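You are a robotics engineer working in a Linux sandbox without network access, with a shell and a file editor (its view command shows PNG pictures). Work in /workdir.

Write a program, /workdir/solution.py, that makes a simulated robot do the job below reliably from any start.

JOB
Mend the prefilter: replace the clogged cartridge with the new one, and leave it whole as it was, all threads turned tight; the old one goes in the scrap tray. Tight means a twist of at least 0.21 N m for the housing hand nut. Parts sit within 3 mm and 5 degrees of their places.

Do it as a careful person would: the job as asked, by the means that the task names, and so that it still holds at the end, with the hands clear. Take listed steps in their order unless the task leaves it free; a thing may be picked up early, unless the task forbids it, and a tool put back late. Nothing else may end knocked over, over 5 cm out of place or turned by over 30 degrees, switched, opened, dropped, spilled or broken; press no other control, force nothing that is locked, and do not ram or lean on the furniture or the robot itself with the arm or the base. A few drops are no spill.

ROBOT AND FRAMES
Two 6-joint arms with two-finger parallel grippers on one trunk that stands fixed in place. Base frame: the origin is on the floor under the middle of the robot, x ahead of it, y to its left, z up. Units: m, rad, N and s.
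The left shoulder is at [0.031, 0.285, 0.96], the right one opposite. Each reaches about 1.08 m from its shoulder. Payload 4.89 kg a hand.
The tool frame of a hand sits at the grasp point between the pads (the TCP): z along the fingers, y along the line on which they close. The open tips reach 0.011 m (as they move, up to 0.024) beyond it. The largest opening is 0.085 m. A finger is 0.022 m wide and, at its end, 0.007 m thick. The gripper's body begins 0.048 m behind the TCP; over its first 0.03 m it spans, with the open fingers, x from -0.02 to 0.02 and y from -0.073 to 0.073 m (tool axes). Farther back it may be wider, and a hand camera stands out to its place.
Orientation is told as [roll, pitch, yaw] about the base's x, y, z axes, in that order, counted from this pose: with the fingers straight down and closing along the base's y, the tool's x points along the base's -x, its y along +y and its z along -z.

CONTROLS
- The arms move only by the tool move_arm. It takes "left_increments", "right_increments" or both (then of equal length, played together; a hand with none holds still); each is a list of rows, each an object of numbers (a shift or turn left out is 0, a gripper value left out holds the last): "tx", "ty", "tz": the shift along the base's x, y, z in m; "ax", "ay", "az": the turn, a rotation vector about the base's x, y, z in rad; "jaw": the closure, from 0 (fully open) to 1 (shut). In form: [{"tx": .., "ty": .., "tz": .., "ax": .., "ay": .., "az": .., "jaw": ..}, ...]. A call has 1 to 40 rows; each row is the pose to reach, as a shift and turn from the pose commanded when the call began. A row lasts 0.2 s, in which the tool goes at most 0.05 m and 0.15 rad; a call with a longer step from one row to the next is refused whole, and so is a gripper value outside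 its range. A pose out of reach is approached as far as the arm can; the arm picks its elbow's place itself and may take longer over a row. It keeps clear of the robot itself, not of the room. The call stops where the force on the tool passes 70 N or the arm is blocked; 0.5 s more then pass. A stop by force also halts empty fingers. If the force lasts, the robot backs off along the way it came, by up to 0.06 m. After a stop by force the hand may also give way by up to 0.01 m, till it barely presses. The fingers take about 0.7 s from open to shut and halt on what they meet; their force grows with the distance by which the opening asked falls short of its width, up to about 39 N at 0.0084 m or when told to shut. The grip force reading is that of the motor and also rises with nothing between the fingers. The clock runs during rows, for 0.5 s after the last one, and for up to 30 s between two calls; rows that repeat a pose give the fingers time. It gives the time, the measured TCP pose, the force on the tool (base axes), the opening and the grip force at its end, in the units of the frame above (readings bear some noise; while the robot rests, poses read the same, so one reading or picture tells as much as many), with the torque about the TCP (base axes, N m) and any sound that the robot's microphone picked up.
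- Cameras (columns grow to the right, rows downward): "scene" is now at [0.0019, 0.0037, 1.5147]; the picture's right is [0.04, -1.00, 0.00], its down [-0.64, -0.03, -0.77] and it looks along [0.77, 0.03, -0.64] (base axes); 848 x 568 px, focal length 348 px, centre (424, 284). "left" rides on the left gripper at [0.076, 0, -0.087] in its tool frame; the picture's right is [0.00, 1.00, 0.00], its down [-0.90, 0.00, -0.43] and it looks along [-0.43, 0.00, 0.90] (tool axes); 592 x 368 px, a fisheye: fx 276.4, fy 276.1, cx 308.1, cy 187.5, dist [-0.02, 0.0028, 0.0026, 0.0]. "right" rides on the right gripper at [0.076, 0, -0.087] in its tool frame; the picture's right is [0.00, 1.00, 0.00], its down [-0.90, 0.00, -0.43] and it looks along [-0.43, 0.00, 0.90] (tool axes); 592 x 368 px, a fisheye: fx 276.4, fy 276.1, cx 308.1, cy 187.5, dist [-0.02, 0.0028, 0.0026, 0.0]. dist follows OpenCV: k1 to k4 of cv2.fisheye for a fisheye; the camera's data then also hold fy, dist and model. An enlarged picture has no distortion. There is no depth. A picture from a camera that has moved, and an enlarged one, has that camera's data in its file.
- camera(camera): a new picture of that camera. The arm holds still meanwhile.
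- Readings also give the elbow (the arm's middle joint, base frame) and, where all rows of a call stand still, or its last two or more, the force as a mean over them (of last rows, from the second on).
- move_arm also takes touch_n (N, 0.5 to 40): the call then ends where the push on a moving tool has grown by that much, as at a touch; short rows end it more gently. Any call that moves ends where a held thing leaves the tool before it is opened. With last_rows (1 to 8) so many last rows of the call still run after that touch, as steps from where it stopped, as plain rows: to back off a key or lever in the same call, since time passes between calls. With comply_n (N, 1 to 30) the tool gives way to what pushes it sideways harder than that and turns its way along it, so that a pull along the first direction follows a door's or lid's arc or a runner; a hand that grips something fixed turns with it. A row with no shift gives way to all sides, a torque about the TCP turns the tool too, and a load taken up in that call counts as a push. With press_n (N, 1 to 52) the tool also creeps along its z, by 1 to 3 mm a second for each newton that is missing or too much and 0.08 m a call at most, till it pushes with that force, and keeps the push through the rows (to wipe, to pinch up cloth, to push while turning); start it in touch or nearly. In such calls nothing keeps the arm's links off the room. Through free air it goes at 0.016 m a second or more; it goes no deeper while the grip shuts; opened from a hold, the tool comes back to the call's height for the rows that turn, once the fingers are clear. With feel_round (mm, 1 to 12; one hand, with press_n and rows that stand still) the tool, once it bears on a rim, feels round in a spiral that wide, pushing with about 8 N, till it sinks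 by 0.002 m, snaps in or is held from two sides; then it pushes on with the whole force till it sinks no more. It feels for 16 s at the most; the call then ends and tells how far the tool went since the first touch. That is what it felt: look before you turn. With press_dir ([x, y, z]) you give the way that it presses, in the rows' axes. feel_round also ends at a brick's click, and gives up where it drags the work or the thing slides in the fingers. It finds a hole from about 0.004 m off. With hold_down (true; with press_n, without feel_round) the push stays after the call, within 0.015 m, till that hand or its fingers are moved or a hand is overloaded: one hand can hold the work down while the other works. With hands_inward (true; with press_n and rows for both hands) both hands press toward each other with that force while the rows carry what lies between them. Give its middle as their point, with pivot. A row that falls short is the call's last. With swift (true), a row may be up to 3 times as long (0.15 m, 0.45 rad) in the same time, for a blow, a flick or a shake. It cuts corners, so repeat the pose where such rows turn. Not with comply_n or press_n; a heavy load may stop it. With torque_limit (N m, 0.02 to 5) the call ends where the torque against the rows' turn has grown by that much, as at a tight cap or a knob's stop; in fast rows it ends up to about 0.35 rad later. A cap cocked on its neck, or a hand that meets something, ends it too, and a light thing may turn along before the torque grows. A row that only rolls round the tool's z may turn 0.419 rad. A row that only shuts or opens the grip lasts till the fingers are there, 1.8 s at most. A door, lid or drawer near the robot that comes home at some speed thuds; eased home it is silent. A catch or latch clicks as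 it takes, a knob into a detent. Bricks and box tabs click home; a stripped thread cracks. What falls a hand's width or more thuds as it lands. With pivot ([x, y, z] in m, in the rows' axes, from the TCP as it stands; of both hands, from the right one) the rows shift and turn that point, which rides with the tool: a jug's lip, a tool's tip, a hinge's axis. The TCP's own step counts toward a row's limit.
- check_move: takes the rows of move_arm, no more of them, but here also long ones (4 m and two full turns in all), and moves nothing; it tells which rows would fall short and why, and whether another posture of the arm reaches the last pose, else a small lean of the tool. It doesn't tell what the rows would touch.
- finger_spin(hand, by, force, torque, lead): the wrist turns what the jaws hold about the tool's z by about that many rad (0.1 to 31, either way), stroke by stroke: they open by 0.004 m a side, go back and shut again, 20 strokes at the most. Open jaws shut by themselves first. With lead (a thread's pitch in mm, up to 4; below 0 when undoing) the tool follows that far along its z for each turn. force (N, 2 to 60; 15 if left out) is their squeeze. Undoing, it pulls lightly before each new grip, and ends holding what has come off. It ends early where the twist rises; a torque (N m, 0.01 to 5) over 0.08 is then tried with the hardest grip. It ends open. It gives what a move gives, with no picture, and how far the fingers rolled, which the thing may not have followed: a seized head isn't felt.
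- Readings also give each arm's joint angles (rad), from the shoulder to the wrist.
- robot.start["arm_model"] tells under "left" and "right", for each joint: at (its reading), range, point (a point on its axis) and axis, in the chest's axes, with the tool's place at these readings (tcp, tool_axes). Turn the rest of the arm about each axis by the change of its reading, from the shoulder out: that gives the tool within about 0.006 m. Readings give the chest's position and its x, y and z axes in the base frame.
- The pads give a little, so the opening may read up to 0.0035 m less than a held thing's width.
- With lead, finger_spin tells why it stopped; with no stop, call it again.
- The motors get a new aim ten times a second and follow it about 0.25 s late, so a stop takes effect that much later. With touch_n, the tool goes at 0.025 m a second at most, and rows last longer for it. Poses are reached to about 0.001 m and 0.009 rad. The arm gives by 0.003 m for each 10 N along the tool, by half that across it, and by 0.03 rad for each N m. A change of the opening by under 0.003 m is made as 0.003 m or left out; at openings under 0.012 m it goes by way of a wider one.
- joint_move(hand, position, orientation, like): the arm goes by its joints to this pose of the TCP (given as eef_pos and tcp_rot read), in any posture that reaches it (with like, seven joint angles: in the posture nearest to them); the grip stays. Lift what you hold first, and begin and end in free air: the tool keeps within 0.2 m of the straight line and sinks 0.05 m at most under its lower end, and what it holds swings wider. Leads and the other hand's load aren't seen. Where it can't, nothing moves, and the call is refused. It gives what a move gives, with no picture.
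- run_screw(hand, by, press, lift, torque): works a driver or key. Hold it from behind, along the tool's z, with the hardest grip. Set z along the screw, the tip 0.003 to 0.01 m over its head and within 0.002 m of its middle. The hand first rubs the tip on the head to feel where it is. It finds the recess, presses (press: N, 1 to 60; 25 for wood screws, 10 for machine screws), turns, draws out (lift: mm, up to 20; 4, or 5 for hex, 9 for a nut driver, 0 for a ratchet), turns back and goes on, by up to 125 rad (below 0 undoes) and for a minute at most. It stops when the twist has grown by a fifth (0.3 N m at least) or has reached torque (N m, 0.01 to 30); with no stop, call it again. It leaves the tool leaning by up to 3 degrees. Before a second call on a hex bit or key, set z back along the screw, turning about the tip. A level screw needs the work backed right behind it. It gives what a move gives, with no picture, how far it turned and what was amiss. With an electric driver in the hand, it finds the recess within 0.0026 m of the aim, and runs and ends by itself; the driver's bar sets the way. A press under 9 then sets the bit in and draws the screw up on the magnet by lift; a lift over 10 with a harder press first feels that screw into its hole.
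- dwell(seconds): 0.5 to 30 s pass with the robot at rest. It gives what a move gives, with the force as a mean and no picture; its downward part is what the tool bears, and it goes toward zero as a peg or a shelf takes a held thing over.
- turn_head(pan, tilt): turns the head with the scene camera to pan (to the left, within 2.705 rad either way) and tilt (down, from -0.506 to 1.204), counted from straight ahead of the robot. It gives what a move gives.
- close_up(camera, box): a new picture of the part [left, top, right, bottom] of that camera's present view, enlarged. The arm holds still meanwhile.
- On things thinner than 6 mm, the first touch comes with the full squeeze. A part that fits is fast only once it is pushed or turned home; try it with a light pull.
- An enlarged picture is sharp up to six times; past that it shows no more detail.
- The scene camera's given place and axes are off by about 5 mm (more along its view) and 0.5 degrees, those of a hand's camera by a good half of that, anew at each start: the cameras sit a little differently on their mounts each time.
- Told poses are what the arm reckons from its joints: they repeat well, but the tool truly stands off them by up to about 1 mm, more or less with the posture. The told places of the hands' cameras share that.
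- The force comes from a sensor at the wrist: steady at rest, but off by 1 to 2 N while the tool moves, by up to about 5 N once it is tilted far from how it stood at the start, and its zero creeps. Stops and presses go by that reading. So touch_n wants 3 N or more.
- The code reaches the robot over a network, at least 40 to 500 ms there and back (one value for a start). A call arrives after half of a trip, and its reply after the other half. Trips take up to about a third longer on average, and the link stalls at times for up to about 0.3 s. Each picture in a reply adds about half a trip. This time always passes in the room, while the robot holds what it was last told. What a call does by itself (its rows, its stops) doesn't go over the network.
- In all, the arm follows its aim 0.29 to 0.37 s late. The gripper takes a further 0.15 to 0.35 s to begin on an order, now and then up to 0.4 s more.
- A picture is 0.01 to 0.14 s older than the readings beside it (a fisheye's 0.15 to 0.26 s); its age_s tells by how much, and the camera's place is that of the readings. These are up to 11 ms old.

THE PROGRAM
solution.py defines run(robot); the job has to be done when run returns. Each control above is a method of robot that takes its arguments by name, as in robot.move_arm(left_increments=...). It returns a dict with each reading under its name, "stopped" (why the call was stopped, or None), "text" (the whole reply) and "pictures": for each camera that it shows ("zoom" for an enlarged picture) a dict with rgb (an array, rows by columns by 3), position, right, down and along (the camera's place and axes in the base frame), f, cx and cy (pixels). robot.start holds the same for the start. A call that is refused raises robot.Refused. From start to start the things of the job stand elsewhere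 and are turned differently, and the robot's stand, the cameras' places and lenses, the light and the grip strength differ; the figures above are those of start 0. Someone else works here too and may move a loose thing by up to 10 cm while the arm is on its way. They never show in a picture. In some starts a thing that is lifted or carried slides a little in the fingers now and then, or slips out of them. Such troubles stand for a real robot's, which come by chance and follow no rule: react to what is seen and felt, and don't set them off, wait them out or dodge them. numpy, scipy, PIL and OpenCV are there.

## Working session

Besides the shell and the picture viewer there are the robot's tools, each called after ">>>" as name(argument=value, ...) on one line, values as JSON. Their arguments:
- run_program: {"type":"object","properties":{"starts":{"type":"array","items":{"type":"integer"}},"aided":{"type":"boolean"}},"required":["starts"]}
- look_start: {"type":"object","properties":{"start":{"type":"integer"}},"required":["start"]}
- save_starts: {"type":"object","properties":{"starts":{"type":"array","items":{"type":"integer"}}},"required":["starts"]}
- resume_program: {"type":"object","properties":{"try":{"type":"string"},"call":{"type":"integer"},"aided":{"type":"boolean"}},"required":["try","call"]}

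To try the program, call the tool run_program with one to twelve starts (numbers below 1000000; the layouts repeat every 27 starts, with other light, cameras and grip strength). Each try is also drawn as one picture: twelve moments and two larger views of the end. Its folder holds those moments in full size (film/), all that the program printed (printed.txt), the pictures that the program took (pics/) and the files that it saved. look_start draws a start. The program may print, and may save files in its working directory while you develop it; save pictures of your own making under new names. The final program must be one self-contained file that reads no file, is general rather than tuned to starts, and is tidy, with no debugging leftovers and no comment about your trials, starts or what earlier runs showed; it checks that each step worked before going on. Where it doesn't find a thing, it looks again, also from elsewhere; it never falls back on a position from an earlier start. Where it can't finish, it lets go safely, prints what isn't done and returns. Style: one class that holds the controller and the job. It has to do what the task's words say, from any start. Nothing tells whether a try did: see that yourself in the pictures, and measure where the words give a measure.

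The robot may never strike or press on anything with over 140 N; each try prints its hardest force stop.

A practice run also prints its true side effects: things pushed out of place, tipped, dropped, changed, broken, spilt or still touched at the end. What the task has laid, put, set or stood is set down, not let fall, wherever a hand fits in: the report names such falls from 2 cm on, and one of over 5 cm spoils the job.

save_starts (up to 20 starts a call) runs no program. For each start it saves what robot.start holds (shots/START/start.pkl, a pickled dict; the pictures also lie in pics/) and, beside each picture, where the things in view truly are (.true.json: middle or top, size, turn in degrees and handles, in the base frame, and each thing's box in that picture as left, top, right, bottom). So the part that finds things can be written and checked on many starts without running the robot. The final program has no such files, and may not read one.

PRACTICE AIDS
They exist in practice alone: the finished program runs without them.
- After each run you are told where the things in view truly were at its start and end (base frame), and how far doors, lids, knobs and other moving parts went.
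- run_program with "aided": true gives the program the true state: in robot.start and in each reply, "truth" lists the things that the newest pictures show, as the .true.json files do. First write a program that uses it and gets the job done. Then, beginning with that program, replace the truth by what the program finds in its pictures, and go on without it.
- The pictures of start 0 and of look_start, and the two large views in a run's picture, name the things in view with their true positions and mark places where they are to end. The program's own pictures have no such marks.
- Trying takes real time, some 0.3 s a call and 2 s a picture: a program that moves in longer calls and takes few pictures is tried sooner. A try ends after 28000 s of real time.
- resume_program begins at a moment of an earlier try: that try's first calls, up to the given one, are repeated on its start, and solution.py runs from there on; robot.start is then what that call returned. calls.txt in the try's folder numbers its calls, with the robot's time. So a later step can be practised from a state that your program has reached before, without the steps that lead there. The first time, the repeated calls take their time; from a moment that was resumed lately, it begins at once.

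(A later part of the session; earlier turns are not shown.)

View /workdir/v/a.png

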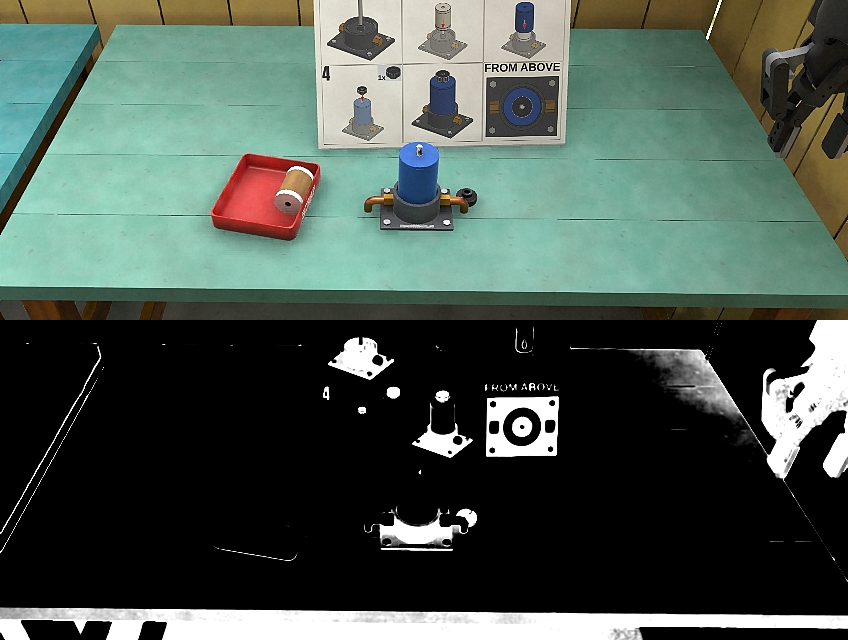

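```bash
cd /workdir && cat build.sh && wc -l dev/main.py && sed -n 1,400p dev/main.py
```

```text
#!/bin/bash
cd /workdir
if [ "$1" = final ]; then cp dev/main.py solution.py; else cat dev/main.py dev/footer.py $1 > solution.py; fi
python3 -c "import ast;ast.parse(open('/workdir/solution.py').read())" && wc -l solution.py
1078 dev/main.py
"""Changes the cartridge of the prefilter.

The nut and the housing are taken off and stood on the bench, the clogged cartridge goes to the
scrap tray, and the new cartridge, the housing and the nut go back over the centre rod.
A part's pose is the middle of its top face and its axis, which points from foot to top.
"""
import itertools

import cv2
import numpy as np
from scipy.optimize import least_squares
from scipy.spatial.transform import Rotation

UP = np.array([0.0, 0.0, 1.0])
HANDS = ("left", "right")
NUT, HOUSING, OLD, NEW = "hand nut", "housing", "clogged cartridge", "new cartridge"

# body: length of the wide part; seat: height of the top over the bench when fitted; grip: how far from
# an end it is gripped; back: how far the TCP stays behind that point; rings, bores, roots: radius and
# depth of the circular edges on the mantle, on the end faces and round the foot of a collar;
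# tilts: the ways it can rest on the bench; colour: of its outline; side: of its mantle.
CARTRIDGE = dict(radius=0.0216, height=0.064, body=0.064, seat=0.098, grip=0.018, back=0.008,
                 rings=[(0.0218, 0.0), (0.0218, 0.008), (0.0218, 0.056), (0.0218, 0.064)],
                 bores=[(0.0046, 0.0), (0.008, 0.064)], tilts=(0.0, np.pi / 2, np.pi))
PARTS = {
    NUT: dict(radius=0.0163, height=0.019, body=0.011, seat=0.131, grip=0.005, back=0.0132,
              rings=[(0.01575, 0.0), (0.016, 0.011)], bores=[(0.0043, 0.0), (0.008, 0.0186), (0.0043, 0.019)],
              roots=[(0.008, 0.012)],
              tilts=(0.0, 0.82, np.pi / 2, np.pi), colour="dark", side="dark"),
    HOUSING: dict(radius=0.0288, height=0.078, body=0.078, seat=0.112, grip=0.020, back=0.008,
                  rings=[(0.0288, 0.0), (0.0288, 0.0046), (0.0288, 0.078)], bores=[(0.0045, 0.0), (0.0255, 0.078)],
                  tilts=(0.0, np.pi / 2, np.pi), colour="blue", side="blue"),
    OLD: dict(CARTRIDGE, colour="soiled", side="brown"),
    NEW: dict(CARTRIDGE, colour="white", side="white"),
}
ROD_TIP = 0.128         # over the bench
THREAD_LENGTH = 0.0085  # the nut rides this far over its seat before the thread takes it
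CUP_RADIUS, CUP_RIM = 0.036, 0.041
TRAY_FLOOR, TRAY_RIM = 0.004, 0.030
LEAFLET_HEIGHT = 0.27
PITCH = 0.00125
STROKE = 5.4            # rad, one sweep of the wrist
TWIST = 0.40            # N m, about twice what counts as tight
GOOD_FIT = 0.54         # share of a part's edges that a picture has to show

OPENING = 0.085
FINGER_WIDTH = 0.022
FINGER_TIP = 0.0217     # beyond the TCP, with the jaws half open
ARM_BASE = {"left": np.array([0.06, 0.42, 0.96]), "right": np.array([0.06, -0.42, 0.96])}
OUTWARD = {"left": 1.0, "right": -1.0}
ARM_SPAN, WRIST_SIDE, WRIST_LINK, TOOL_LENGTH = 0.808, 0.134, 0.100, 0.242
MOST_LEAN, MOST_ROLL = 0.95, 2.75
MOST_ASIDE = 0.52       # the wrist stays this near the filter, and so off the walls
CARRY_PACE = 0.012      # m in a row, with a part in the hand
SLIDE = 0.026           # room for a part to slide down in the fingers
LEANS = (0.0, 0.08, 0.16, 0.26, 0.4, 0.52, 0.65, 0.8, -0.2, -0.4, -0.65, -0.8, -0.92)
YAWS = np.arange(60) * np.pi / 30


def unit(vector):
    return vector / (np.linalg.norm(vector, axis=-1, keepdims=True) + 1e-12)


def ramp(value, low, high):
    return np.clip((value - low) / (high - low), 0.0, 1.0)


def apart(a, b):
    """Level distance between points."""
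    return np.linalg.norm((a - b)[..., :2], axis=-1)


def grid(centre, spans, step):
    ticks = [np.arange(-round(span / step), round(span / step) + 1) * step for span in spans]
    return centre + np.stack(np.meshgrid(*ticks, indexing="ij"), -1)


def attitude(yaw, lean):
    """Tool axes with the fingers closing level and leaning from plumb towards the direction yaw."""
    return Rotation.from_euler("ZY", [yaw, -lean]).as_matrix() @ np.diag([-1.0, 1.0, -1.0])


def is_vertical(axis):
    return abs(axis[2]) > 0.95


def extent(part, top, axis):
    """Heights of the lowest and the highest point of a part."""
    ends = top[2] - np.array([0.0, PARTS[part]["height"] * axis[2]])
    rim = PARTS[part]["radius"] * np.hypot(*axis[:2])
    return ends.min() - rim, ends.max() + rim


def tilt_of(axis):
    return np.arccos(np.clip(axis[2], -1.0, 1.0))


def resting_tilt(part, axis):
    return min(PARTS[part]["tilts"], key=lambda tilt: abs(tilt - tilt_of(axis)))


def rest_height(part, tilt):
    """Height of the top's middle over the floor on which the part rests with this tilt."""
    circles = PARTS[part]["rings"] + PARTS[part]["bores"]
    return max(depth * np.cos(tilt) + radius * np.sin(tilt) for radius, depth in circles)


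def grip_depths(part, axis):
    """How far from its top a part may be gripped: near its upper end, or near either end if it lies."""
    depths = (PARTS[part]["grip"], PARTS[part]["body"] - PARTS[part]["grip"])
    return depths[:1] if axis[2] > 0.5 else depths[1:] if axis[2] < -0.5 else depths


def grip_point(part, top, axis, frame, depth):
    """Where the TCP goes to grip a part at this depth, with the finger tips clear of the floor."""
    position = top - depth * axis - PARTS[part]["back"] * frame[:, 2]
    tips = position[2] + FINGER_TIP * frame[2, 2] - 0.5 * FINGER_WIDTH * abs(frame[2, 0])
    return position + max(top[2] - rest_height(part, tilt_of(axis)) + 0.002 - tips, 0.0) * UP


def open_width(part):
    return 2 * PARTS[part]["radius"] + 0.018


class PrefilterJob:
    def __init__(self, robot):
        self.robot = robot
        self.readings = dict(robot.start)
        self.lenses = {name: (robot.start["pictures"][name], self.mount(name)) for name in ("scene", *HANDS)}
        self.camera_errors = {name: np.zeros(3) for name in self.lenses}
        self.base = None        # the point of the bench top under the rod
        self.pipes = None       # their direction
        self.tray = None        # corners of its rim
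        self.bench = None       # points of the bench top, the free room round each, and its distance from the edge
        self.leaflet = []       # points along its foot
        self.places = {}        # part -> (top, axis) as last seen
        self.held = None        # (hand, part, top and axis in the tool's axes)
        self.upset = set()      # parts that have fallen, and may be any way up
        self.missed = {}        # part -> where a hand last looked for it in vain

    # ------------------------------------------------------------------ moving

    def call(self, control, **arguments):
        reply = getattr(self.robot, control)(**arguments)
        self.readings.update(reply)
        return reply

    def pose(self, hand):
        turn = Rotation.from_euler("xyz", self.readings[hand + "_tcp_rot"]).as_matrix()
        return np.array(self.readings[hand + "_eef_pos"]), turn @ attitude(0.0, 0.0)

    def play(self, hand, steps, first=(), **options):
        """Runs rows of (shift, turn); tells whether the call was stopped."""
        rows = [dict(zip(("tx", "ty", "tz", "ax", "ay", "az"), map(float, step))) for step in steps]
        stopped = self.call("move_arm", **{hand + "_increments": [*first, *rows]}, **options)["stopped"]
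        if self.held and "left the tool" in (stopped or ""):
            part, self.held = self.held[1], None
            self.upset.add(part)
            raise RuntimeError(f"the {part} has slipped out of the fingers")
        return bool(stopped)

    def move(self, hand, position, frame=None, pace=0.035, **options):
        """A straight move that starts and ends softly; tells whether it was stopped."""
        here, now = self.pose(hand)
        turn = np.zeros(3) if frame is None else Rotation.from_matrix(frame @ now.T).as_rotvec()
        pace = CARRY_PACE if self.held else pace
        count = int(max(np.linalg.norm(position - here) / pace, np.linalg.norm(turn) / 0.105)) + 1
        share = np.linspace(0.0, 1.0, min(count, 38) + 1)[1:]
        share = share - 0.35 * np.sin(2 * np.pi * share) / (2 * np.pi)
        return self.play(hand, np.outer([*share, 1.0, 1.0], np.r_[position - here, turn]), **options)

    def go(self, hand, position, frame=None, pace=0.035, within=0.012):
        """A move through free air that has to arrive; corrects until it is within the tolerance."""
        for _ in range(3):
            if self.move(hand, position, frame, pace):
                raise RuntimeError(f"the {hand} arm was stopped: {self.readings['stopped']}")
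            miss = np.linalg.norm(self.pose(hand)[0] - position)
            if miss < within:
                return
        if miss > max(within, 0.003):
            raise RuntimeError(f"the {hand} arm falls {miss * 1000:.0f} mm short")

    def feel_to(self, hand, position, force):
        """A slow move that ends at a touch; gives how far short of its aim it ended."""
        here = self.pose(hand)[0]
        count = int(np.linalg.norm(position - here) / 0.02) + 1
        self.play(hand, np.outer([*np.arange(1, count + 1) / count, 1.0], np.r_[position - here, 0, 0, 0]), touch_n=force)
        return (position - self.pose(hand)[0]) @ unit(position - here)

    def set_jaws(self, hand, width):
        self.play(hand, [], first=[{"jaw": max(0.0, 1.0 - width / OPENING)}])

    def rise(self, hand, height):
        here = self.pose(hand)[0]
        if here[2] < height - 0.003:
            self.go(hand, np.r_[here[:2], height], pace=0.025)

    def travel(self, hand, position, frame):
        """Up, and then across to over the position, clear of the rod; wide turns are made plumb."""
        now = self.pose(hand)[1]
        height = max(self.travel_height(now, self.held), self.travel_height(frame, self.held))
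        self.rise(hand, height)
        here, goal = self.pose(hand)[0], np.r_[position[:2], max(height, position[2])]
        yaws = [np.arctan2(-axes[0, 1], axes[1, 1]) for axes in (now, frame)]
        turn = self.wrist(hand, goal, attitude(yaws[1], 0.0))[1] - self.wrist(hand, here, attitude(yaws[0], 0.0))[1]
        if abs(turn) > 1.5:
            shares = np.linspace(0.0, 1.0, int(abs(turn) / 2.6) + 2)
            for share in shares[1:] if is_vertical(now[:, 2]) else shares:
                self.go(hand, here, attitude(yaws[0] + share * turn, 0.0), within=0.15)
        self.go(hand, goal, frame)

    def travel_height(self, frame, held):
        lowest = min(extent(held[1], frame @ held[2], frame @ held[3])[0] - SLIDE, -0.045) if held else -0.055
        return self.base[2] + ROD_TIP - lowest

    def rest(self):
        """Takes the hands aside, out of the scene camera's view of the bench."""
        for hand in HANDS:
            aside = ARM_BASE[hand] + [0.45, -0.03 * OUTWARD[hand], 0.16]
            if np.linalg.norm(self.pose(hand)[0] - aside) > 0.02:
                if self.base is None:
                    self.go(hand, aside, attitude(0.0, 0.0))
                else:
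                    self.travel(hand, aside, attitude(0.0, 0.0))

    # ------------------------------------------------------------------ planning

    @staticmethod
    def wrist(hand, position, frame):
        """Spare reach of the arm at a tool pose, and the roll of its last joint."""
        centre = position - TOOL_LENGTH * frame[:, 2] - ARM_BASE[hand]
        heading = np.arctan2(centre[1], centre[0]) + OUTWARD[hand] * np.arcsin(WRIST_SIDE / np.hypot(*centre[:2]))
        normal = np.array([-np.sin(heading), np.cos(heading), 0.0])
        link = unit(np.cross(frame[:, 2], normal))
        joint = centre - WRIST_LINK * link - (centre @ normal) * normal
        return ARM_SPAN - np.linalg.norm(joint), np.arctan2(link @ -frame[:, 1], link @ -frame[:, 0])

    def obstacles(self, but):
        """What stands on the bench, as upright cylinders: x, y, height of the top, radius."""
        things = [(self.base + 0.012 * UP, 0.075), (self.base + CUP_RIM * UP, CUP_RADIUS)]
        things += [(self.base + s * self.pipes + 0.036 * UP, 0.011) for s in (-0.076, -0.062, -0.048, 0.048, 0.062, 0.076)]
        things += [(point + LEAFLET_HEIGHT * UP, 0.005) for point in self.leaflet]
        if not self.on_rod(but):
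            things.append((self.base + ROD_TIP * UP, 0.005))
        for part, (top, axis) in self.places.items():
            if part != but and not (self.on_rod(part) and self.on_rod(but)):
                ends = (top, top - PARTS[part]["height"] * axis)
                things += [(np.r_[end[:2], extent(part, top, axis)[1]], PARTS[part]["radius"]) for end in ends]
        for a, b in zip(self.tray, np.roll(self.tray, 1, 0)):
            things += [(point, 0.004) for point in np.linspace(a, b, 15)]
        return np.array([[*top, radius] for top, radius in things])

    def clearance(self, position, frame, width, things):
        """The least gaps from the gripper, taken as a set of balls, to the things and to the bench."""
        finger = [(0.006, width / 2 + 0.003, 0.016, 0.006), (-0.006, width / 2 + 0.003, 0.016, 0.006),
                  (0.0, width / 2 + 0.003, -0.002, 0.012), (0.0, width / 2 + 0.012, -0.026, 0.016),
                  (0.0, 0.05, -0.062, 0.025)]
        balls = np.array([*finger, *np.multiply(finger, [1, -1, 1, 1]), (0.0, 0.0, -0.09, 0.04),
                          (0.0, 0.0, -0.15, 0.05), (0.08, 0.0, -0.097, 0.03), (0.045, 0.0, -0.12, 0.03)])
        centres = position + balls[:, :3] @ frame.T
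        beside = np.maximum(apart(centres[:, None], things[:, :3]) - things[:, 3], 0.0)
        above = np.maximum(centres[:, 2:] - things[:, 2], 0.0)
        return (np.hypot(beside, above) - balls[:, 3:]).min(), (centres[:, 2] - balls[:, 3]).min() - self.base[2]

    def best_pose(self, hand, part, poses, things):
        """Of tool poses (cost, position, frame), the most plumb, free and comfortable one that the arm reaches."""
        best = (np.inf, None, None)
        for cost, position, frame in poses:
            lean = tilt_of(-frame[:, 2])
            if lean > MOST_LEAN or abs(position[1] - TOOL_LENGTH * frame[1, 2] - self.base[1]) > MOST_ASIDE:
                continue
            spare, roll = self.wrist(hand, position, frame)
            high = np.r_[position[:2], self.base[2] + ROD_TIP + max(PARTS[part]["height"], 0.04) + SLIDE - 0.008]
            spare = min(spare, self.wrist(hand, high, frame)[0])
            cost += abs(roll) + 3 * lean * (1 + lean) + ramp(spare, 0.04, 0.0)
            if cost < best[0] and spare > 0 and abs(roll) < MOST_ROLL:
                gap, over_bench = self.clearance(position, frame, open_width(part), things)
                cost += 3 * ramp(gap, 0.015, 0.0) + 500 * max(-gap, 0.0)
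                if cost < best[0] and gap > -0.003 and over_bench > 0.0:
                    best = (cost, position, frame)
        return best

    def stance(self, hand, part, hold, top, tilt, things):
        """The best tool pose with the part, held as given, at top; a tilted part shows its top to the robot."""
        point, axis = hold
        lean = np.arctan2(-axis[0], -axis[2])
        poses = []
        for frame in (attitude(yaw, lean + turn) for yaw in YAWS for turn in {tilt, -tilt}):
            level = frame @ axis * [1, 1, 0]
            poses.append((8 * (np.sin(tilt) + level @ unit(top - ARM_BASE[hand])),
                          top + 0.5 * PARTS[part]["body"] * level - frame @ point, frame))
        return self.best_pose(hand, part, poses, things)

    def plan_grip(self, part, goal=None, tilt=0.0, hands=HANDS, leans=LEANS):
        """The hand, tool axes and depth of the grip that best takes the part to its goal, or else to a free spot."""
        top, axis = self.places[part]
        things = self.obstacles(part)
        choices = [YAWS] if is_vertical(axis) else np.arctan2(axis[1], axis[0]) + np.array([[0.0], [np.pi]])
        best = (np.inf, None)
        for hand in hands:
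            spot, drawback = self.free_spot(hand, part)
            place, drawback = (spot + rest_height(part, tilt) * UP, drawback) if goal is None else (goal, 0.0)
            for lean, yaws, depth in itertools.product(leans, choices, grip_depths(part, axis)):
                frames = [attitude(yaw, lean) for yaw in yaws]
                poses = [(30 * depth, grip_point(part, top, axis, frame, depth), frame) for frame in frames]
                cost, position, frame = self.best_pose(hand, part, poses, things)
                if cost < best[0]:
                    hold = (frame.T @ (top - position), frame.T @ axis)
                    cost += self.stance(hand, part, hold, place, tilt, things)[0]
                    cost += apart(top, ARM_BASE[hand]) + apart(top, place) + 2 * drawback
                    if cost < best[0]:
                        best = (cost, (hand, frame, depth))
        return best[1]

    def on_rod(self, part):
        return part in self.places and apart(self.places[part][0], self.base) < 0.012

    def seat(self, part):
        return self.base + PARTS[part]["seat"] * UP

    def free_spot(self, hand, part):
        """A place on the bench with room round it, near the filter and far from the edge, and how far it falls short."""
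        points, room, inland = self.bench
        room = room - PARTS[part]["radius"]
        drawback = 8 * np.maximum(0.05 - room, 0.0) + 3 * np.maximum(0.2 - inland, 0.0) + 10 * (room < 0.02)
        drawback += 20 * np.maximum(apart(points, ARM_BASE[hand]) - 0.83, 0.0)
        drawback += 10 * (apart(points, self.base) > MOST_ASIDE - 0.1)
        best = np.argmin(drawback + apart(points, self.base))
        return points[best], drawback[best]

    # ------------------------------------------------------------------ pictures

    def mount(self, camera):
        return (np.zeros(3), np.eye(3)) if camera == "scene" else self.pose(camera)

    def lens(self, camera):
        """The data that a picture of this camera would have now."""
        view, (origin, axes) = self.lenses[camera]
        position, frame = self.mount(camera)
        turn = frame @ axes.T
        return dict(view, position=position + turn @ (view["position"] - origin),
                    **{name: turn @ view[name] for name in ("right", "down", "along")})

    def look(self, camera, points=None):
        """A picture, enlarged round the points if any are given, with the camera's known error taken out."""
        if points is None:
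            view = self.call("camera", camera=camera)["pictures"][camera]
            self.lenses[camera] = (view, self.mount(camera))
        else:
            lens = self.lens(camera)
            pixels = self.project(lens, points).reshape(-1, 2)
            size = np.array(lens["rgb"].shape[1::-1])
            low = np.clip(pixels.min(0), 0, size - 60)
            high = np.clip(pixels.max(0), low + 50, size)
            view = self.call("close_up", camera=camera, box=[int(edge) for edge in (*low, *high)])["pictures"]["zoom"]
        error = self.mount(camera)[1] @ self.camera_errors[camera]
        return dict(view, position=view["position"] - error, colours=self.colours(view["rgb"]))

    def calibrate(self, camera, seen, known):
        """Learns the camera's error from a point whose place is known."""
        self.camera_errors[camera] += self.mount(camera)[1].T @ (seen - known)

    @staticmethod
    def project(view, points):
        ray = np.asarray(points) - view["position"]
        x, y, z = ray @ view["right"], ray @ view["down"], ray @ view["along"]
        if view.get("model") == "fisheye":
            off = np.hypot(x, y) + 1e-9
            angle = np.arctan2(off, z)
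            scale = angle * np.polyval([*view["dist"][::-1], 1.0], angle * angle) / off
        else:
            scale = 1.0 / np.maximum(z, 1e-3)
        return np.stack([view["cx"] - 0.5 + view["f"] * x * scale,
                         view["cy"] - 0.5 + view.get("fy", view["f"]) * y * scale], -1)

    @staticmethod
    def sample(image, pixels):
        flat = np.clip(pixels, -9, 9999).reshape(-1, 2).astype(np.float32)
        padded = np.pad(flat, ((0, -len(flat) % 1024), (0, 0))).reshape(-1, 1024, 2)
        values = cv2.remap(image, padded, None, cv2.INTER_LINEAR, borderValue=0).reshape(-1, *image.shape[2:])
        return values[:len(flat)].reshape(pixels.shape[:-1] + image.shape[2:])

    def shows(self, view, colour, points):
        return self.sample(view["colours"][colour], self.project(view, points))

    @staticmethod
    def colours(rgb):
        """How much each pixel looks like each material; the green bench sets the white balance."""
        rgb = cv2.GaussianBlur(rgb.astype(np.float32), (0, 0), 0.8) + 6.0
        red, blue = np.log(rgb[..., 0] / rgb[..., 1]), np.log(rgb[..., 2] / rgb[..., 1])
        light = rgb.max(-1)
        greenish = (red < -0.12) & (red > -0.55) & (blue < 0.02) & (blue > -0.35) & (light > 70)
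        level, tint = (np.median(light[greenish]), np.median(red[greenish])) if greenish.mean() > 0.01 else (180.0, -0.28)
        light = light / level
        not_green = ramp(red - tint, 0.08, 0.16)
        maps = dict(
            bench=(1 - not_green) * ramp(red - tint, -0.35, -0.25) * ramp(blue, 0.08, 0.02) * ramp(light, 0.4, 0.55),
            blue=ramp(blue, 0.10, 0.22) * ramp(blue - red, 0.15, 0.3),
            red=ramp(red, 0.35, 0.55) * ramp(blue, -0.45, -0.3),
            white=not_green * ramp(red, 0.3, 0.2) * ramp(blue, -0.5, -0.4) * ramp(blue, 0.2, 0.1) * ramp(light, 0.35, 0.5),
```

```bash
cd /workdir && sed -n 400,760p dev/main.py
```

```text
            white=not_green * ramp(red, 0.3, 0.2) * ramp(blue, -0.5, -0.4) * ramp(blue, 0.2, 0.1) * ramp(light, 0.35, 0.5),
            brown=ramp(red, 0.15, 0.3) * ramp(blue + 0.2 * red, -0.08, -0.18),
            copper=ramp(red, 0.15, 0.3) * ramp(blue, -0.35, -0.5) * ramp(light, 0.4, 0.6),
            dark=ramp(light, 0.62, 0.48) * ramp(np.abs(blue - red), 0.4, 0.25) * ramp(red, 0.4, 0.25))
        maps["soiled"] = np.maximum(maps["white"], maps["brown"])
        return {name: values.astype(np.float32) for name, values in maps.items()}

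    @staticmethod
    def outline(eye, tops, axes, radius, length, count):
        """Points round the silhouettes of cylinders (top arc, side, foot arc, side) and their radial directions."""
        rise = np.sum((eye - tops) * axes, -1, keepdims=True)
        level = eye - tops - rise * axes
        half = np.arccos(np.minimum(radius / (np.linalg.norm(level, axis=-1, keepdims=True) + 1e-9), 1.0))
        s = (np.arange(count) + 0.5) / count
        near, far = half * (2 * s - 1), half + 2 * (np.pi - half) * s
        angle = np.concatenate([np.where(rise > 0, far, near), -half + 0 * s,
                                np.where(rise < -length, far, near), half + 0 * s], -1)[..., None]
        depth = np.concatenate([0 * s, s, 1 + 0 * s, s])[:, None] * length
        radial = np.cos(angle) * unit(level)[:, None] + np.sin(angle) * np.cross(axes, unit(level))[:, None]
        return tops[:, None] + radius * radial - depth * axes[:, None], radial

    def match(self, view, part, tops, axes, margin):
        """The pose, among those given, whose silhouette has the part's colour inside and not outside."""
        spec = PARTS[part]
        tops, axes = (array.reshape(-1, 3) for array in np.broadcast_arrays(tops, axes))
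        towards = unit(view["position"] - tops)
        rims = tops + spec["radius"] * unit(towards - np.sum(towards * axes, -1, keepdims=True) * axes)
        mantle = rims - np.array([0.25, 0.5, 0.75])[:, None, None] * spec["body"] * axes
        likely = self.shows(view, spec["side"], mantle).max(0) > 0.3
        if not likely.any():
            return tops[0], axes[0], 0.0
        tops, axes = tops[likely], axes[likely]

        def likeness(grow):
            points, _ = self.outline(view["position"], tops + grow * axes, axes, spec["radius"] + grow, spec["body"] + 2 * grow, 6)
            return self.shows(view, spec["colour"], points).mean(-1)

        scores = 0.7 * likeness(-margin) + 0.3 * likeness(-0.4 * min(spec["radius"], spec["body"])) - likeness(margin)
        best = np.argmax(scores)
        return tops[best], axes[best], scores[best]

    def edges(self, eye, spec, tops, axes):
        """Points on the edges of a part in these poses, the edges' directions, and which of them the eye sees."""
        rise = np.sum((eye - tops) * axes, -1, keepdims=True)
        level = eye - tops - rise * axes
        distance = np.linalg.norm(level, axis=-1, keepdims=True) + 1e-9
        rows = []
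        for radius, depth in spec["rings"] + spec["bores"] + spec.get("roots", []):
            count = 36 if radius > 0.25 * spec["radius"] else 16
            angle = (np.arange(count) + 0.5) * 2 * np.pi / count
            facing = (rise > 0.01) if depth == 0 else (rise < -depth - 0.01) & (depth >= spec["body"])
            near = np.cos(angle) > radius / distance
            seen = facing | near if (radius, depth) in spec["rings"] else facing & (near | ((radius, depth) in spec["bores"]))
            rows.append(np.broadcast_arrays(angle, radius, depth, False, seen))
        count = int(spec["body"] / 0.004) + 1
        angle = np.arccos(np.minimum(spec["radius"] / distance, 1.0)) * np.repeat([-1, 1], count)
        depth = np.tile(np.arange(count) + 0.5, 2) * spec["body"] / count
        rows.append(np.broadcast_arrays(angle, spec["radius"], depth, True, distance > spec["radius"]))
        angle, radius, depth, wall, seen = (np.concatenate(column, -1)[..., None] for column in zip(*rows))
        axes, towards = axes[:, None], unit(level)[:, None]
        aside = np.cross(axes, towards)
        points = tops[:, None] + radius * (np.cos(angle) * towards + np.sin(angle) * aside) - depth * axes
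        if self.base is not None:
            seen[(apart(points, self.base) < CUP_RADIUS) & (points[..., 2] < self.base[2] + CUP_RIM)] = False
        return points, np.where(wall, axes, np.cos(angle) * aside - np.sin(angle) * towards), seen[..., 0]

    @staticmethod
    def gradients(rgb, blur):
        """The structure tensor of a picture: xx, xy and yy at each pixel."""
        down, right = np.gradient(np.log(cv2.GaussianBlur(rgb.astype(np.float32), (0, 0), blur) + 20), axis=(0, 1))
        return np.stack([(right * right).sum(-1), (right * down).sum(-1), (down * down).sum(-1)], -1)

    def trace(self, view, points, directions):
        """Edge points in the picture, and the edges' normals there."""
        pixels = self.project(view, points)
        return pixels, unit(self.project(view, points + 1e-4 * directions) - pixels)[..., ::-1] * [1, -1]

    def contrast(self, tensor, pixels, normals):
        """How much more the picture changes along the normals than across them."""
        xx, xy, yy = np.moveaxis(self.sample(tensor, pixels), -1, 0)
        x, y = np.moveaxis(normals, -1, 0)
        return (xx - yy) * (x * x - y * y) + 4 * xy * x * y

    def rate(self, view, spec, tops, axes):
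        """For each pose, the share of the part's edges that run along edges of the picture."""
        tensor = self.gradients(view["rgb"], 2.0)
        tensor /= tensor[..., :1] + tensor[..., 2:] + 0.012 ** 2
        scores = []
        for first in range(0, len(tops), 2000):
            points, directions, seen = self.edges(view["position"], spec, tops[first:first + 2000], axes[first:first + 2000])
            scores.append((self.contrast(tensor, *self.trace(view, points, directions)) * seen).sum(-1) / seen.sum(-1))
        return np.concatenate(scores)

    def snap(self, tensor, pixels, normals, reach):
        """The likeliest edge of the picture within reach of each pixel, and whether there is one."""
        steps = np.arange(-reach, reach + 0.1, 0.5)
        normal = normals[:, None]
        line = pixels[:, None] + steps[:, None] * normal
        sharp = np.mean([self.contrast(tensor, line + k * normal[..., ::-1] * [1, -1], normal) for k in (-2, 0, 2)], 0)
        sharp = np.sqrt(np.maximum(sharp, 0.0))
        peak = (sharp >= np.roll(sharp, 1, 1)) & (sharp > np.roll(sharp, -1, 1)) & (sharp > 0.008) & (np.abs(steps) < reach)
        merit = peak * np.sqrt(sharp) * np.exp(-0.85 * (steps / reach) ** 2)
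        best = np.clip(merit.argmax(1), 1, len(steps) - 2)
        a, b, c = (sharp[np.arange(len(best)), best + k] for k in (-1, 0, 1))
        offset = steps[best] + 0.25 * (a - c) / np.minimum(a - 2 * b + c, -1e-9)
        return pixels + offset[:, None] * normals, merit.max(1) > 0

    def refine(self, view, tensor, spec, top, axis, freedom):
        """Draws a pose onto the picture's edges along the rows of freedom (shift, turn); gives it with its support."""
        def moved(q):
            return top + (q @ freedom)[:3], Rotation.from_rotvec((q @ freedom)[3:])

        def misses(q):
            place, turn = moved(q)
            return np.sum((self.project(view, place + turn.apply(local)) - found) * normals, -1)[good]

        q = np.zeros(len(freedom))
        for reach in (5.0, 3.0, 2.5):
            place, turn = moved(q)
            points, directions, seen = (a[0] for a in self.edges(view["position"], spec, place[None], turn.apply(axis)[None]))
            local = turn.inv().apply(points - place)
            pixels, normals = self.trace(view, points, directions)
            found, good = self.snap(tensor, pixels, normals, reach)
            good &= seen
            if good.sum() < 10:
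                return top, axis, 0.0
            q = least_squares(lambda q: np.r_[misses(q), 0.5 * q], q, loss="cauchy", f_scale=0.7).x
        place, turn = moved(q)
        return place, turn.apply(axis), np.exp(-0.5 * misses(q) ** 2).sum() / seen.sum()

    def fit(self, view, part, tops, axes, freedom):
        """Refines the best few of the poses given; gives the top, the axis and the quality of the best."""
        spec = PARTS[part]
        tops, axes = (array.reshape(-1, 3) for array in np.broadcast_arrays(tops, axes))
        scores = self.rate(view, spec, tops, axes)
        tensor = self.gradients(view["rgb"], 1.0)
        fits = []
        for _ in range(5):
            best = np.argmax(scores)
            fits.append(self.refine(view, tensor, spec, tops[best], axes[best], freedom))
            scores[np.linalg.norm(tops - tops[best], axis=1) + 0.03 * np.linalg.norm(axes - axes[best], axis=1) < 0.003] = -1
        top, axis, support = max(fits, key=lambda found: found[2])
        return top, axis, (support + self.rate(view, spec, top[None], axis[None])[0]) / 2

    def close_look(self, camera, part, top, axis, margin):
        spec = PARTS[part]
        ends = top - np.outer([0.0, spec["body"]], axis)
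        spans = 1.2 * (spec["radius"] * np.sqrt(np.maximum(1 - axis * axis, 0.0)) + margin)
        return self.look(camera, np.array([ends + step for step in np.vstack([np.diag(spans), -np.diag(spans)])]))

    def inspect(self, camera, part, top, axis, spans, swings=(0.0, 0.0, 0.0)):
        """Fits a part that is within spans along, and swings about, the base's axes of a pose."""
        view = self.close_look(camera, part, top, axis, max(spans) + 0.004)
        half = 0.5 * PARTS[part]["body"]
        axes = Rotation.from_rotvec(grid(np.zeros(3), swings, 0.06).reshape(-1, 3)).apply(axis)
        step = 0.001 if len(axes) < 12 else 0.002
        tops = grid(top - half * axis, spans, step).reshape(-1, 1, 3) + half * axes
        return self.fit(view, part, tops, axes, np.diag([*spans, *[0.1 * any(swings)] * 3]))

    def measure(self, camera, part, top, axis, spans, swings=(0.0, 0.0, 0.0), least=GOOD_FIT):
        *pose, quality = self.inspect(camera, part, top, axis, spans, swings)
        if quality < least:
            self.missed[part] = top
            raise RuntimeError(f"the {camera} camera does not find the {part} where it should be")
        return pose

    def inspect_hold(self):
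        """Checks that the part is still in the fingers, and measures how it sits there."""
        hand, part, point, axis = self.held
        self.check_hold()
        position, frame = self.pose(hand)
        slide = min(SLIDE, PARTS[part]["body"])
        top, axis = position + frame @ point - 0.4 * slide * UP, frame @ axis
        view = self.close_look(hand, part, top, axis, 0.018)
        shifts = grid(np.zeros(3), (0.012, 0.0, 0.008 + 0.4 * slide), 0.001).reshape(-1, 3) @ frame.T
        turns = Rotation.from_rotvec(np.linspace(-0.32, 0.32, 17)[:, None] * frame[:, 1]).apply(axis)
        freedom = np.vstack([np.c_[frame.T * [[0.01], [0.001], [0.01]], np.zeros((3, 3))], np.r_[0, 0, 0, 0.1 * frame[:, 1]]])
        top, axis, quality = self.fit(view, part, top + shifts[:, None], turns, freedom)
        if quality > GOOD_FIT:
            self.held = (hand, part, frame.T @ (top - position), frame.T @ axis)

    def check_hold(self):
        hand, part = self.held[:2]
        if abs(self.readings[hand + "_grip_width"] - 2 * PARTS[part]["radius"] + 0.0015) > 0.004:
            raise RuntimeError(f"the {part} is not in the fingers")

    # ------------------------------------------------------------------ finding things

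    def spot_filter(self):
        """The housing's top as the scene camera sees it, or None."""
        view = self.look("scene")
        _, _, stats, middles = cv2.connectedComponentsWithStats((view["colours"]["blue"] > 0.5).astype(np.uint8))
        tops = [np.zeros((0, 3))]
        for u, v in middles[1:][stats[1:, cv2.CC_STAT_AREA] > 60]:
            ray = unit((u - view["cx"]) * view["right"] + (v - view["cy"]) * view["down"] + view["f"] * view["along"])
            line = view["position"] + np.arange(0.7, 1.5, 0.02)[:, None] * ray + 0.04 * UP
            line = line[(line[:, 0] < 1.15) & (np.abs(line[:, 1]) < 0.6) & (line[:, 2] < 1.05)]
            tops += [grid(point, (0.0, 0.006, 0.009), 0.003).reshape(-1, 3) for point in line]
        tops = np.vstack(tops)
        for _ in range(3):
            if not len(tops):
                break
            guess = self.match(view, HOUSING, tops, UP, 0.004)[0]
            zoom = self.close_look("scene", HOUSING, guess, UP, 0.04)
            top, _, quality = self.fit(zoom, HOUSING, self.along_ray(zoom, guess, 0.3, 0.03, 0.0013), UP, 0.03 * np.eye(6)[:3])
            if quality > GOOD_FIT:
                return top
            tops = tops[np.linalg.norm(self.project(view, tops) - self.project(view, guess), axis=1) > 12]
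        return None

    @staticmethod
    def along_ray(view, point, depth, width, step):
        """Points round the line of sight through a point."""
        line = point + np.arange(-depth, depth, 10 * step)[:, None] * unit(point - view["position"])
        return grid(line[:, None, None, None], (0.0, 0.6 * width, width), step)

    def find_filter(self):
        """Finds the filter from the head, then measures it with a hand: two opposite views and a touch."""
        self.rest()
        self.base = None
        for pan in (0.0, 0.35, -0.35):
            self.call("turn_head", pan=pan, tilt=0.75)
            rough = self.spot_filter()
            if rough is not None:
                break
        else:
            raise RuntimeError("the filter is not to be seen")
        self.base = rough - PARTS[HOUSING]["seat"] * UP
        hand = min(HANDS, key=lambda name: apart(rough, ARM_BASE[name]))
        self.set_jaws(hand, 0.044)
        nearer = -0.05 * unit((rough - ARM_BASE[hand]) * [1, 1, 0])
        self.travel(hand, self.seat(NUT) + nearer + 0.1 * UP, self.plumb(hand, 0.0))
        top = self.match(self.look(hand), HOUSING, self.along_ray(self.lens("scene"), rough, 0.06, 0.03, 0.0015), UP, 0.002)[0]
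        top = self.measure(hand, HOUSING, top, UP, (0.014, 0.014, 0.02))[0] + PARTS[NUT]["height"] * UP
        sights = []
        for roll in (-np.pi / 2, np.pi / 2):
            self.base = top - PARTS[NUT]["seat"] * UP
            self.roll_to(hand, roll)
            self.go(hand, top + 0.038 * UP)
            sights.append(self.measure(hand, NUT, top, UP, (0.012, 0.012, 0.008))[0])
        top = np.mean(sights, 0)
        self.go(hand, top + 0.02 * UP, within=0.001)
        if self.feel_to(hand, top - 0.01 * UP, 4.0) < 0.002:
            raise RuntimeError("the fingers do not feel the housing")
        lid = np.r_[top[:2], self.pose(hand)[0][2] - FINGER_TIP]
        self.go(hand, top + 0.038 * UP)
        self.base = lid - PARTS[HOUSING]["seat"] * UP
        self.calibrate(hand, sights[1], self.seat(NUT))
        self.calibrate("scene", rough, lid)
        self.places = {part: (self.seat(part), UP) for part in (OLD, HOUSING, NUT)}
        return True

    def calibrate_other_hand(self):
        """Shows the housing, whose place is known by now, to the camera of the other hand."""
        self.survey(NUT)
        plan = self.plan_grip(HOUSING, hands=[hand for hand in HANDS if not self.camera_errors[hand].any()])
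        if plan:
            hand, frame, _ = plan
            self.travel(hand, self.base, frame)
            seen = self.measure(hand, HOUSING, self.seat(HOUSING), UP, (0.008, 0.008, 0.008))[0]
            self.calibrate(hand, seen, self.seat(HOUSING))
        return True

    def find_tray(self, view):
        """Updates the tray's rim from the red patch in a picture; tells whether it was seen."""
        step = 0.002
        points = grid(self.base + 0.5 * TRAY_RIM * UP, (0.35, 0.55, 0.0), step)[:, :, 0]
        red = cv2.morphologyEx((self.shows(view, "red", points) > 0.5).astype(np.uint8), cv2.MORPH_OPEN, np.ones((3, 3)))
        red = cv2.morphologyEx(red, cv2.MORPH_CLOSE, np.ones((9, 9)))
        patches = cv2.findContours(red, cv2.RETR_EXTERNAL, cv2.CHAIN_APPROX_SIMPLE)[0]
        patch = max(patches, key=cv2.contourArea, default=None)
        if patch is None or cv2.contourArea(patch) * step ** 2 < 0.008:
            return False
        corners = cv2.boxPoints(cv2.minAreaRect(patch))[:, ::-1] * step + points[0, 0, :2]
        corners = corners.mean(0) + 0.92 * (corners - corners.mean(0))
        self.tray = np.c_[corners, np.full(4, self.base[2] + TRAY_RIM)]
        return True

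    def map_bench(self, view):
        """Notes the direction of the pipes, the foot of the leaflet, and where the bench is free."""
        around = grid(np.zeros(3), (0.07, 0.07, 0.0), 0.002).reshape(-1, 3)
        around = around[np.linalg.norm(around, axis=1) < 0.07]
        copper = self.shows(view, "copper", self.base + 0.028 * UP + around)
        angle = np.angle(np.sum(copper * (around[:, 0] + 1j * around[:, 1]) ** 2)) / 2
        self.pipes = np.array([np.cos(angle), np.sin(angle), 0.0])
        step = 0.003
        points = grid(self.base, (0.35, 0.6, 0.0), step)[:, :, 0]
        free = cv2.medianBlur((self.shows(view, "bench", points) > 0.5).astype(np.uint8), 7)
        wide = cv2.findNonZero(cv2.morphologyEx(free, cv2.MORPH_OPEN, np.ones((11, 11))))
        if wide is None:
            raise RuntimeError("the bench is not to be seen")
        whole = cv2.fillConvexPoly(np.zeros_like(free), cv2.convexHull(wide), 1)
        room, inland = (cv2.distanceTransform(np.pad(mask, 1), cv2.DIST_L2, 5)[1:-1, 1:-1] * step for mask in (free, whole))
        self.bench = (points.reshape(-1, 3), room.ravel(), inland.ravel())
        hidden = whole * (free == 0) * (self.shows(view, "red", points) < 0.5) * (points[..., 0] > self.base[0] + 0.09)
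        paper = cv2.morphologyEx(hidden, cv2.MORPH_OPEN, np.ones((25, 25)))
        self.leaflet = [points[column.argmax(), k] for k, column in enumerate(paper.T) if k % 5 == 0 and column.any()]

    def floors(self, view, part):
        """Points of the bench and of the tray's floor where the part may be."""
        points, _, inland = self.bench
        points = points[(inland > 0.015) & (apart(points, self.base) < 0.55)]
        ring = points[:, None] + (PARTS[part]["radius"] + 0.008) * np.c_[np.cos(YAWS), np.sin(YAWS), 0 * YAWS][::5]
        red = self.shows(view, "red", ring).mean(1)
        points[red > 0.3] += TRAY_FLOOR * UP
        possible = (self.shows(view, "bench", ring).mean(1) + red > 0.2) & (apart(points, self.base) > 0.05)
        for other, (top, _) in self.places.items():
            if other != part:
                possible &= apart(points, top) > 0.03
        return points[possible]

    def search_bench(self, camera, view, part, sought=True):
        """Finds by colour where a part may rest, and takes a close look there; gives its pose or None."""
        spec = PARTS[part]
        floors = self.floors(view, part)
        sights = []
        for tilt in spec["tilts"]:
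            axes = np.c_[np.sin(tilt) * np.cos(YAWS), np.sin(tilt) * np.sin(YAWS), np.cos(tilt) + 0 * YAWS][::3]
            axes, swing = (axes[:1], 0.0) if is_vertical(axes[0]) else (axes, np.pi)
            middles = floors + (rest_height(part, tilt) - 0.5 * spec["body"] * np.cos(tilt)) * UP
            middles = middles[self.shows(view, spec["colour"], middles) > 0.3]
            for _ in range(3):
                if not len(middles):
                    break
                guess, axis, score = self.match(view, part, middles[:, None] + 0.5 * spec["body"] * axes, axes, 0.0025)
                if score < 0.3:
                    break
                middles = middles[apart(middles, guess - 0.5 * spec["body"] * axis) > 0.02]
                spans = (0.014, 0.012, 0.0) if swing else (0.026, 0.016, 0.0)
                top, axis, quality = self.inspect(camera, part, guess, axis, spans, (0.0, 0.0, swing))
                refuted = camera == "scene" and part in self.missed and apart(top, self.missed[part]) < 0.006
                score = self.match(view, part, top, axis, 0.0025)[2]
                if quality > GOOD_FIT and score > 0.25 and not refuted:
                    sights.append((quality + 0.3 * score - 0.01 * tilt, top, axis))
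                    break
            if tilt == 0 and part not in self.upset and (sights or not sought):
                break
        return max(sights, key=lambda sight: sight[0])[1:] if sights else None

    def search_rod(self, camera, view, part):
        """Looks for a part on the rod, where it may hang higher than its seat; gives its pose or None."""
        swings = self.wobble(part, UP)
        spans = (0.0, 0.005 + 0.02 * swings[0], 0.024)
        top, axis, quality = self.inspect(camera, part, self.seat(part) + 0.02 * UP, UP, spans, swings)
        return (top, axis) if quality > GOOD_FIT else None

    def wobble(self, part, axis):
        """How far a part may be turned from the pose in which it is expected."""
        if not is_vertical(axis):
            return 0.0, 0.0, 0.25
        return (0.18, 0.18, 0.0) if part in self.upset and self.on_rod(part) else (0.0, 0.0, 0.0)

    def overview(self):
        return self.look("scene", grid(self.base, (0.27, 0.54, 0.0), 0.27))

    def viewpoints(self):
        """Pictures of the bench from one place after another: the head first, then the hands."""
        self.rest()
        view = self.overview()
        self.map_bench(view)
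        self.find_tray(view)
```

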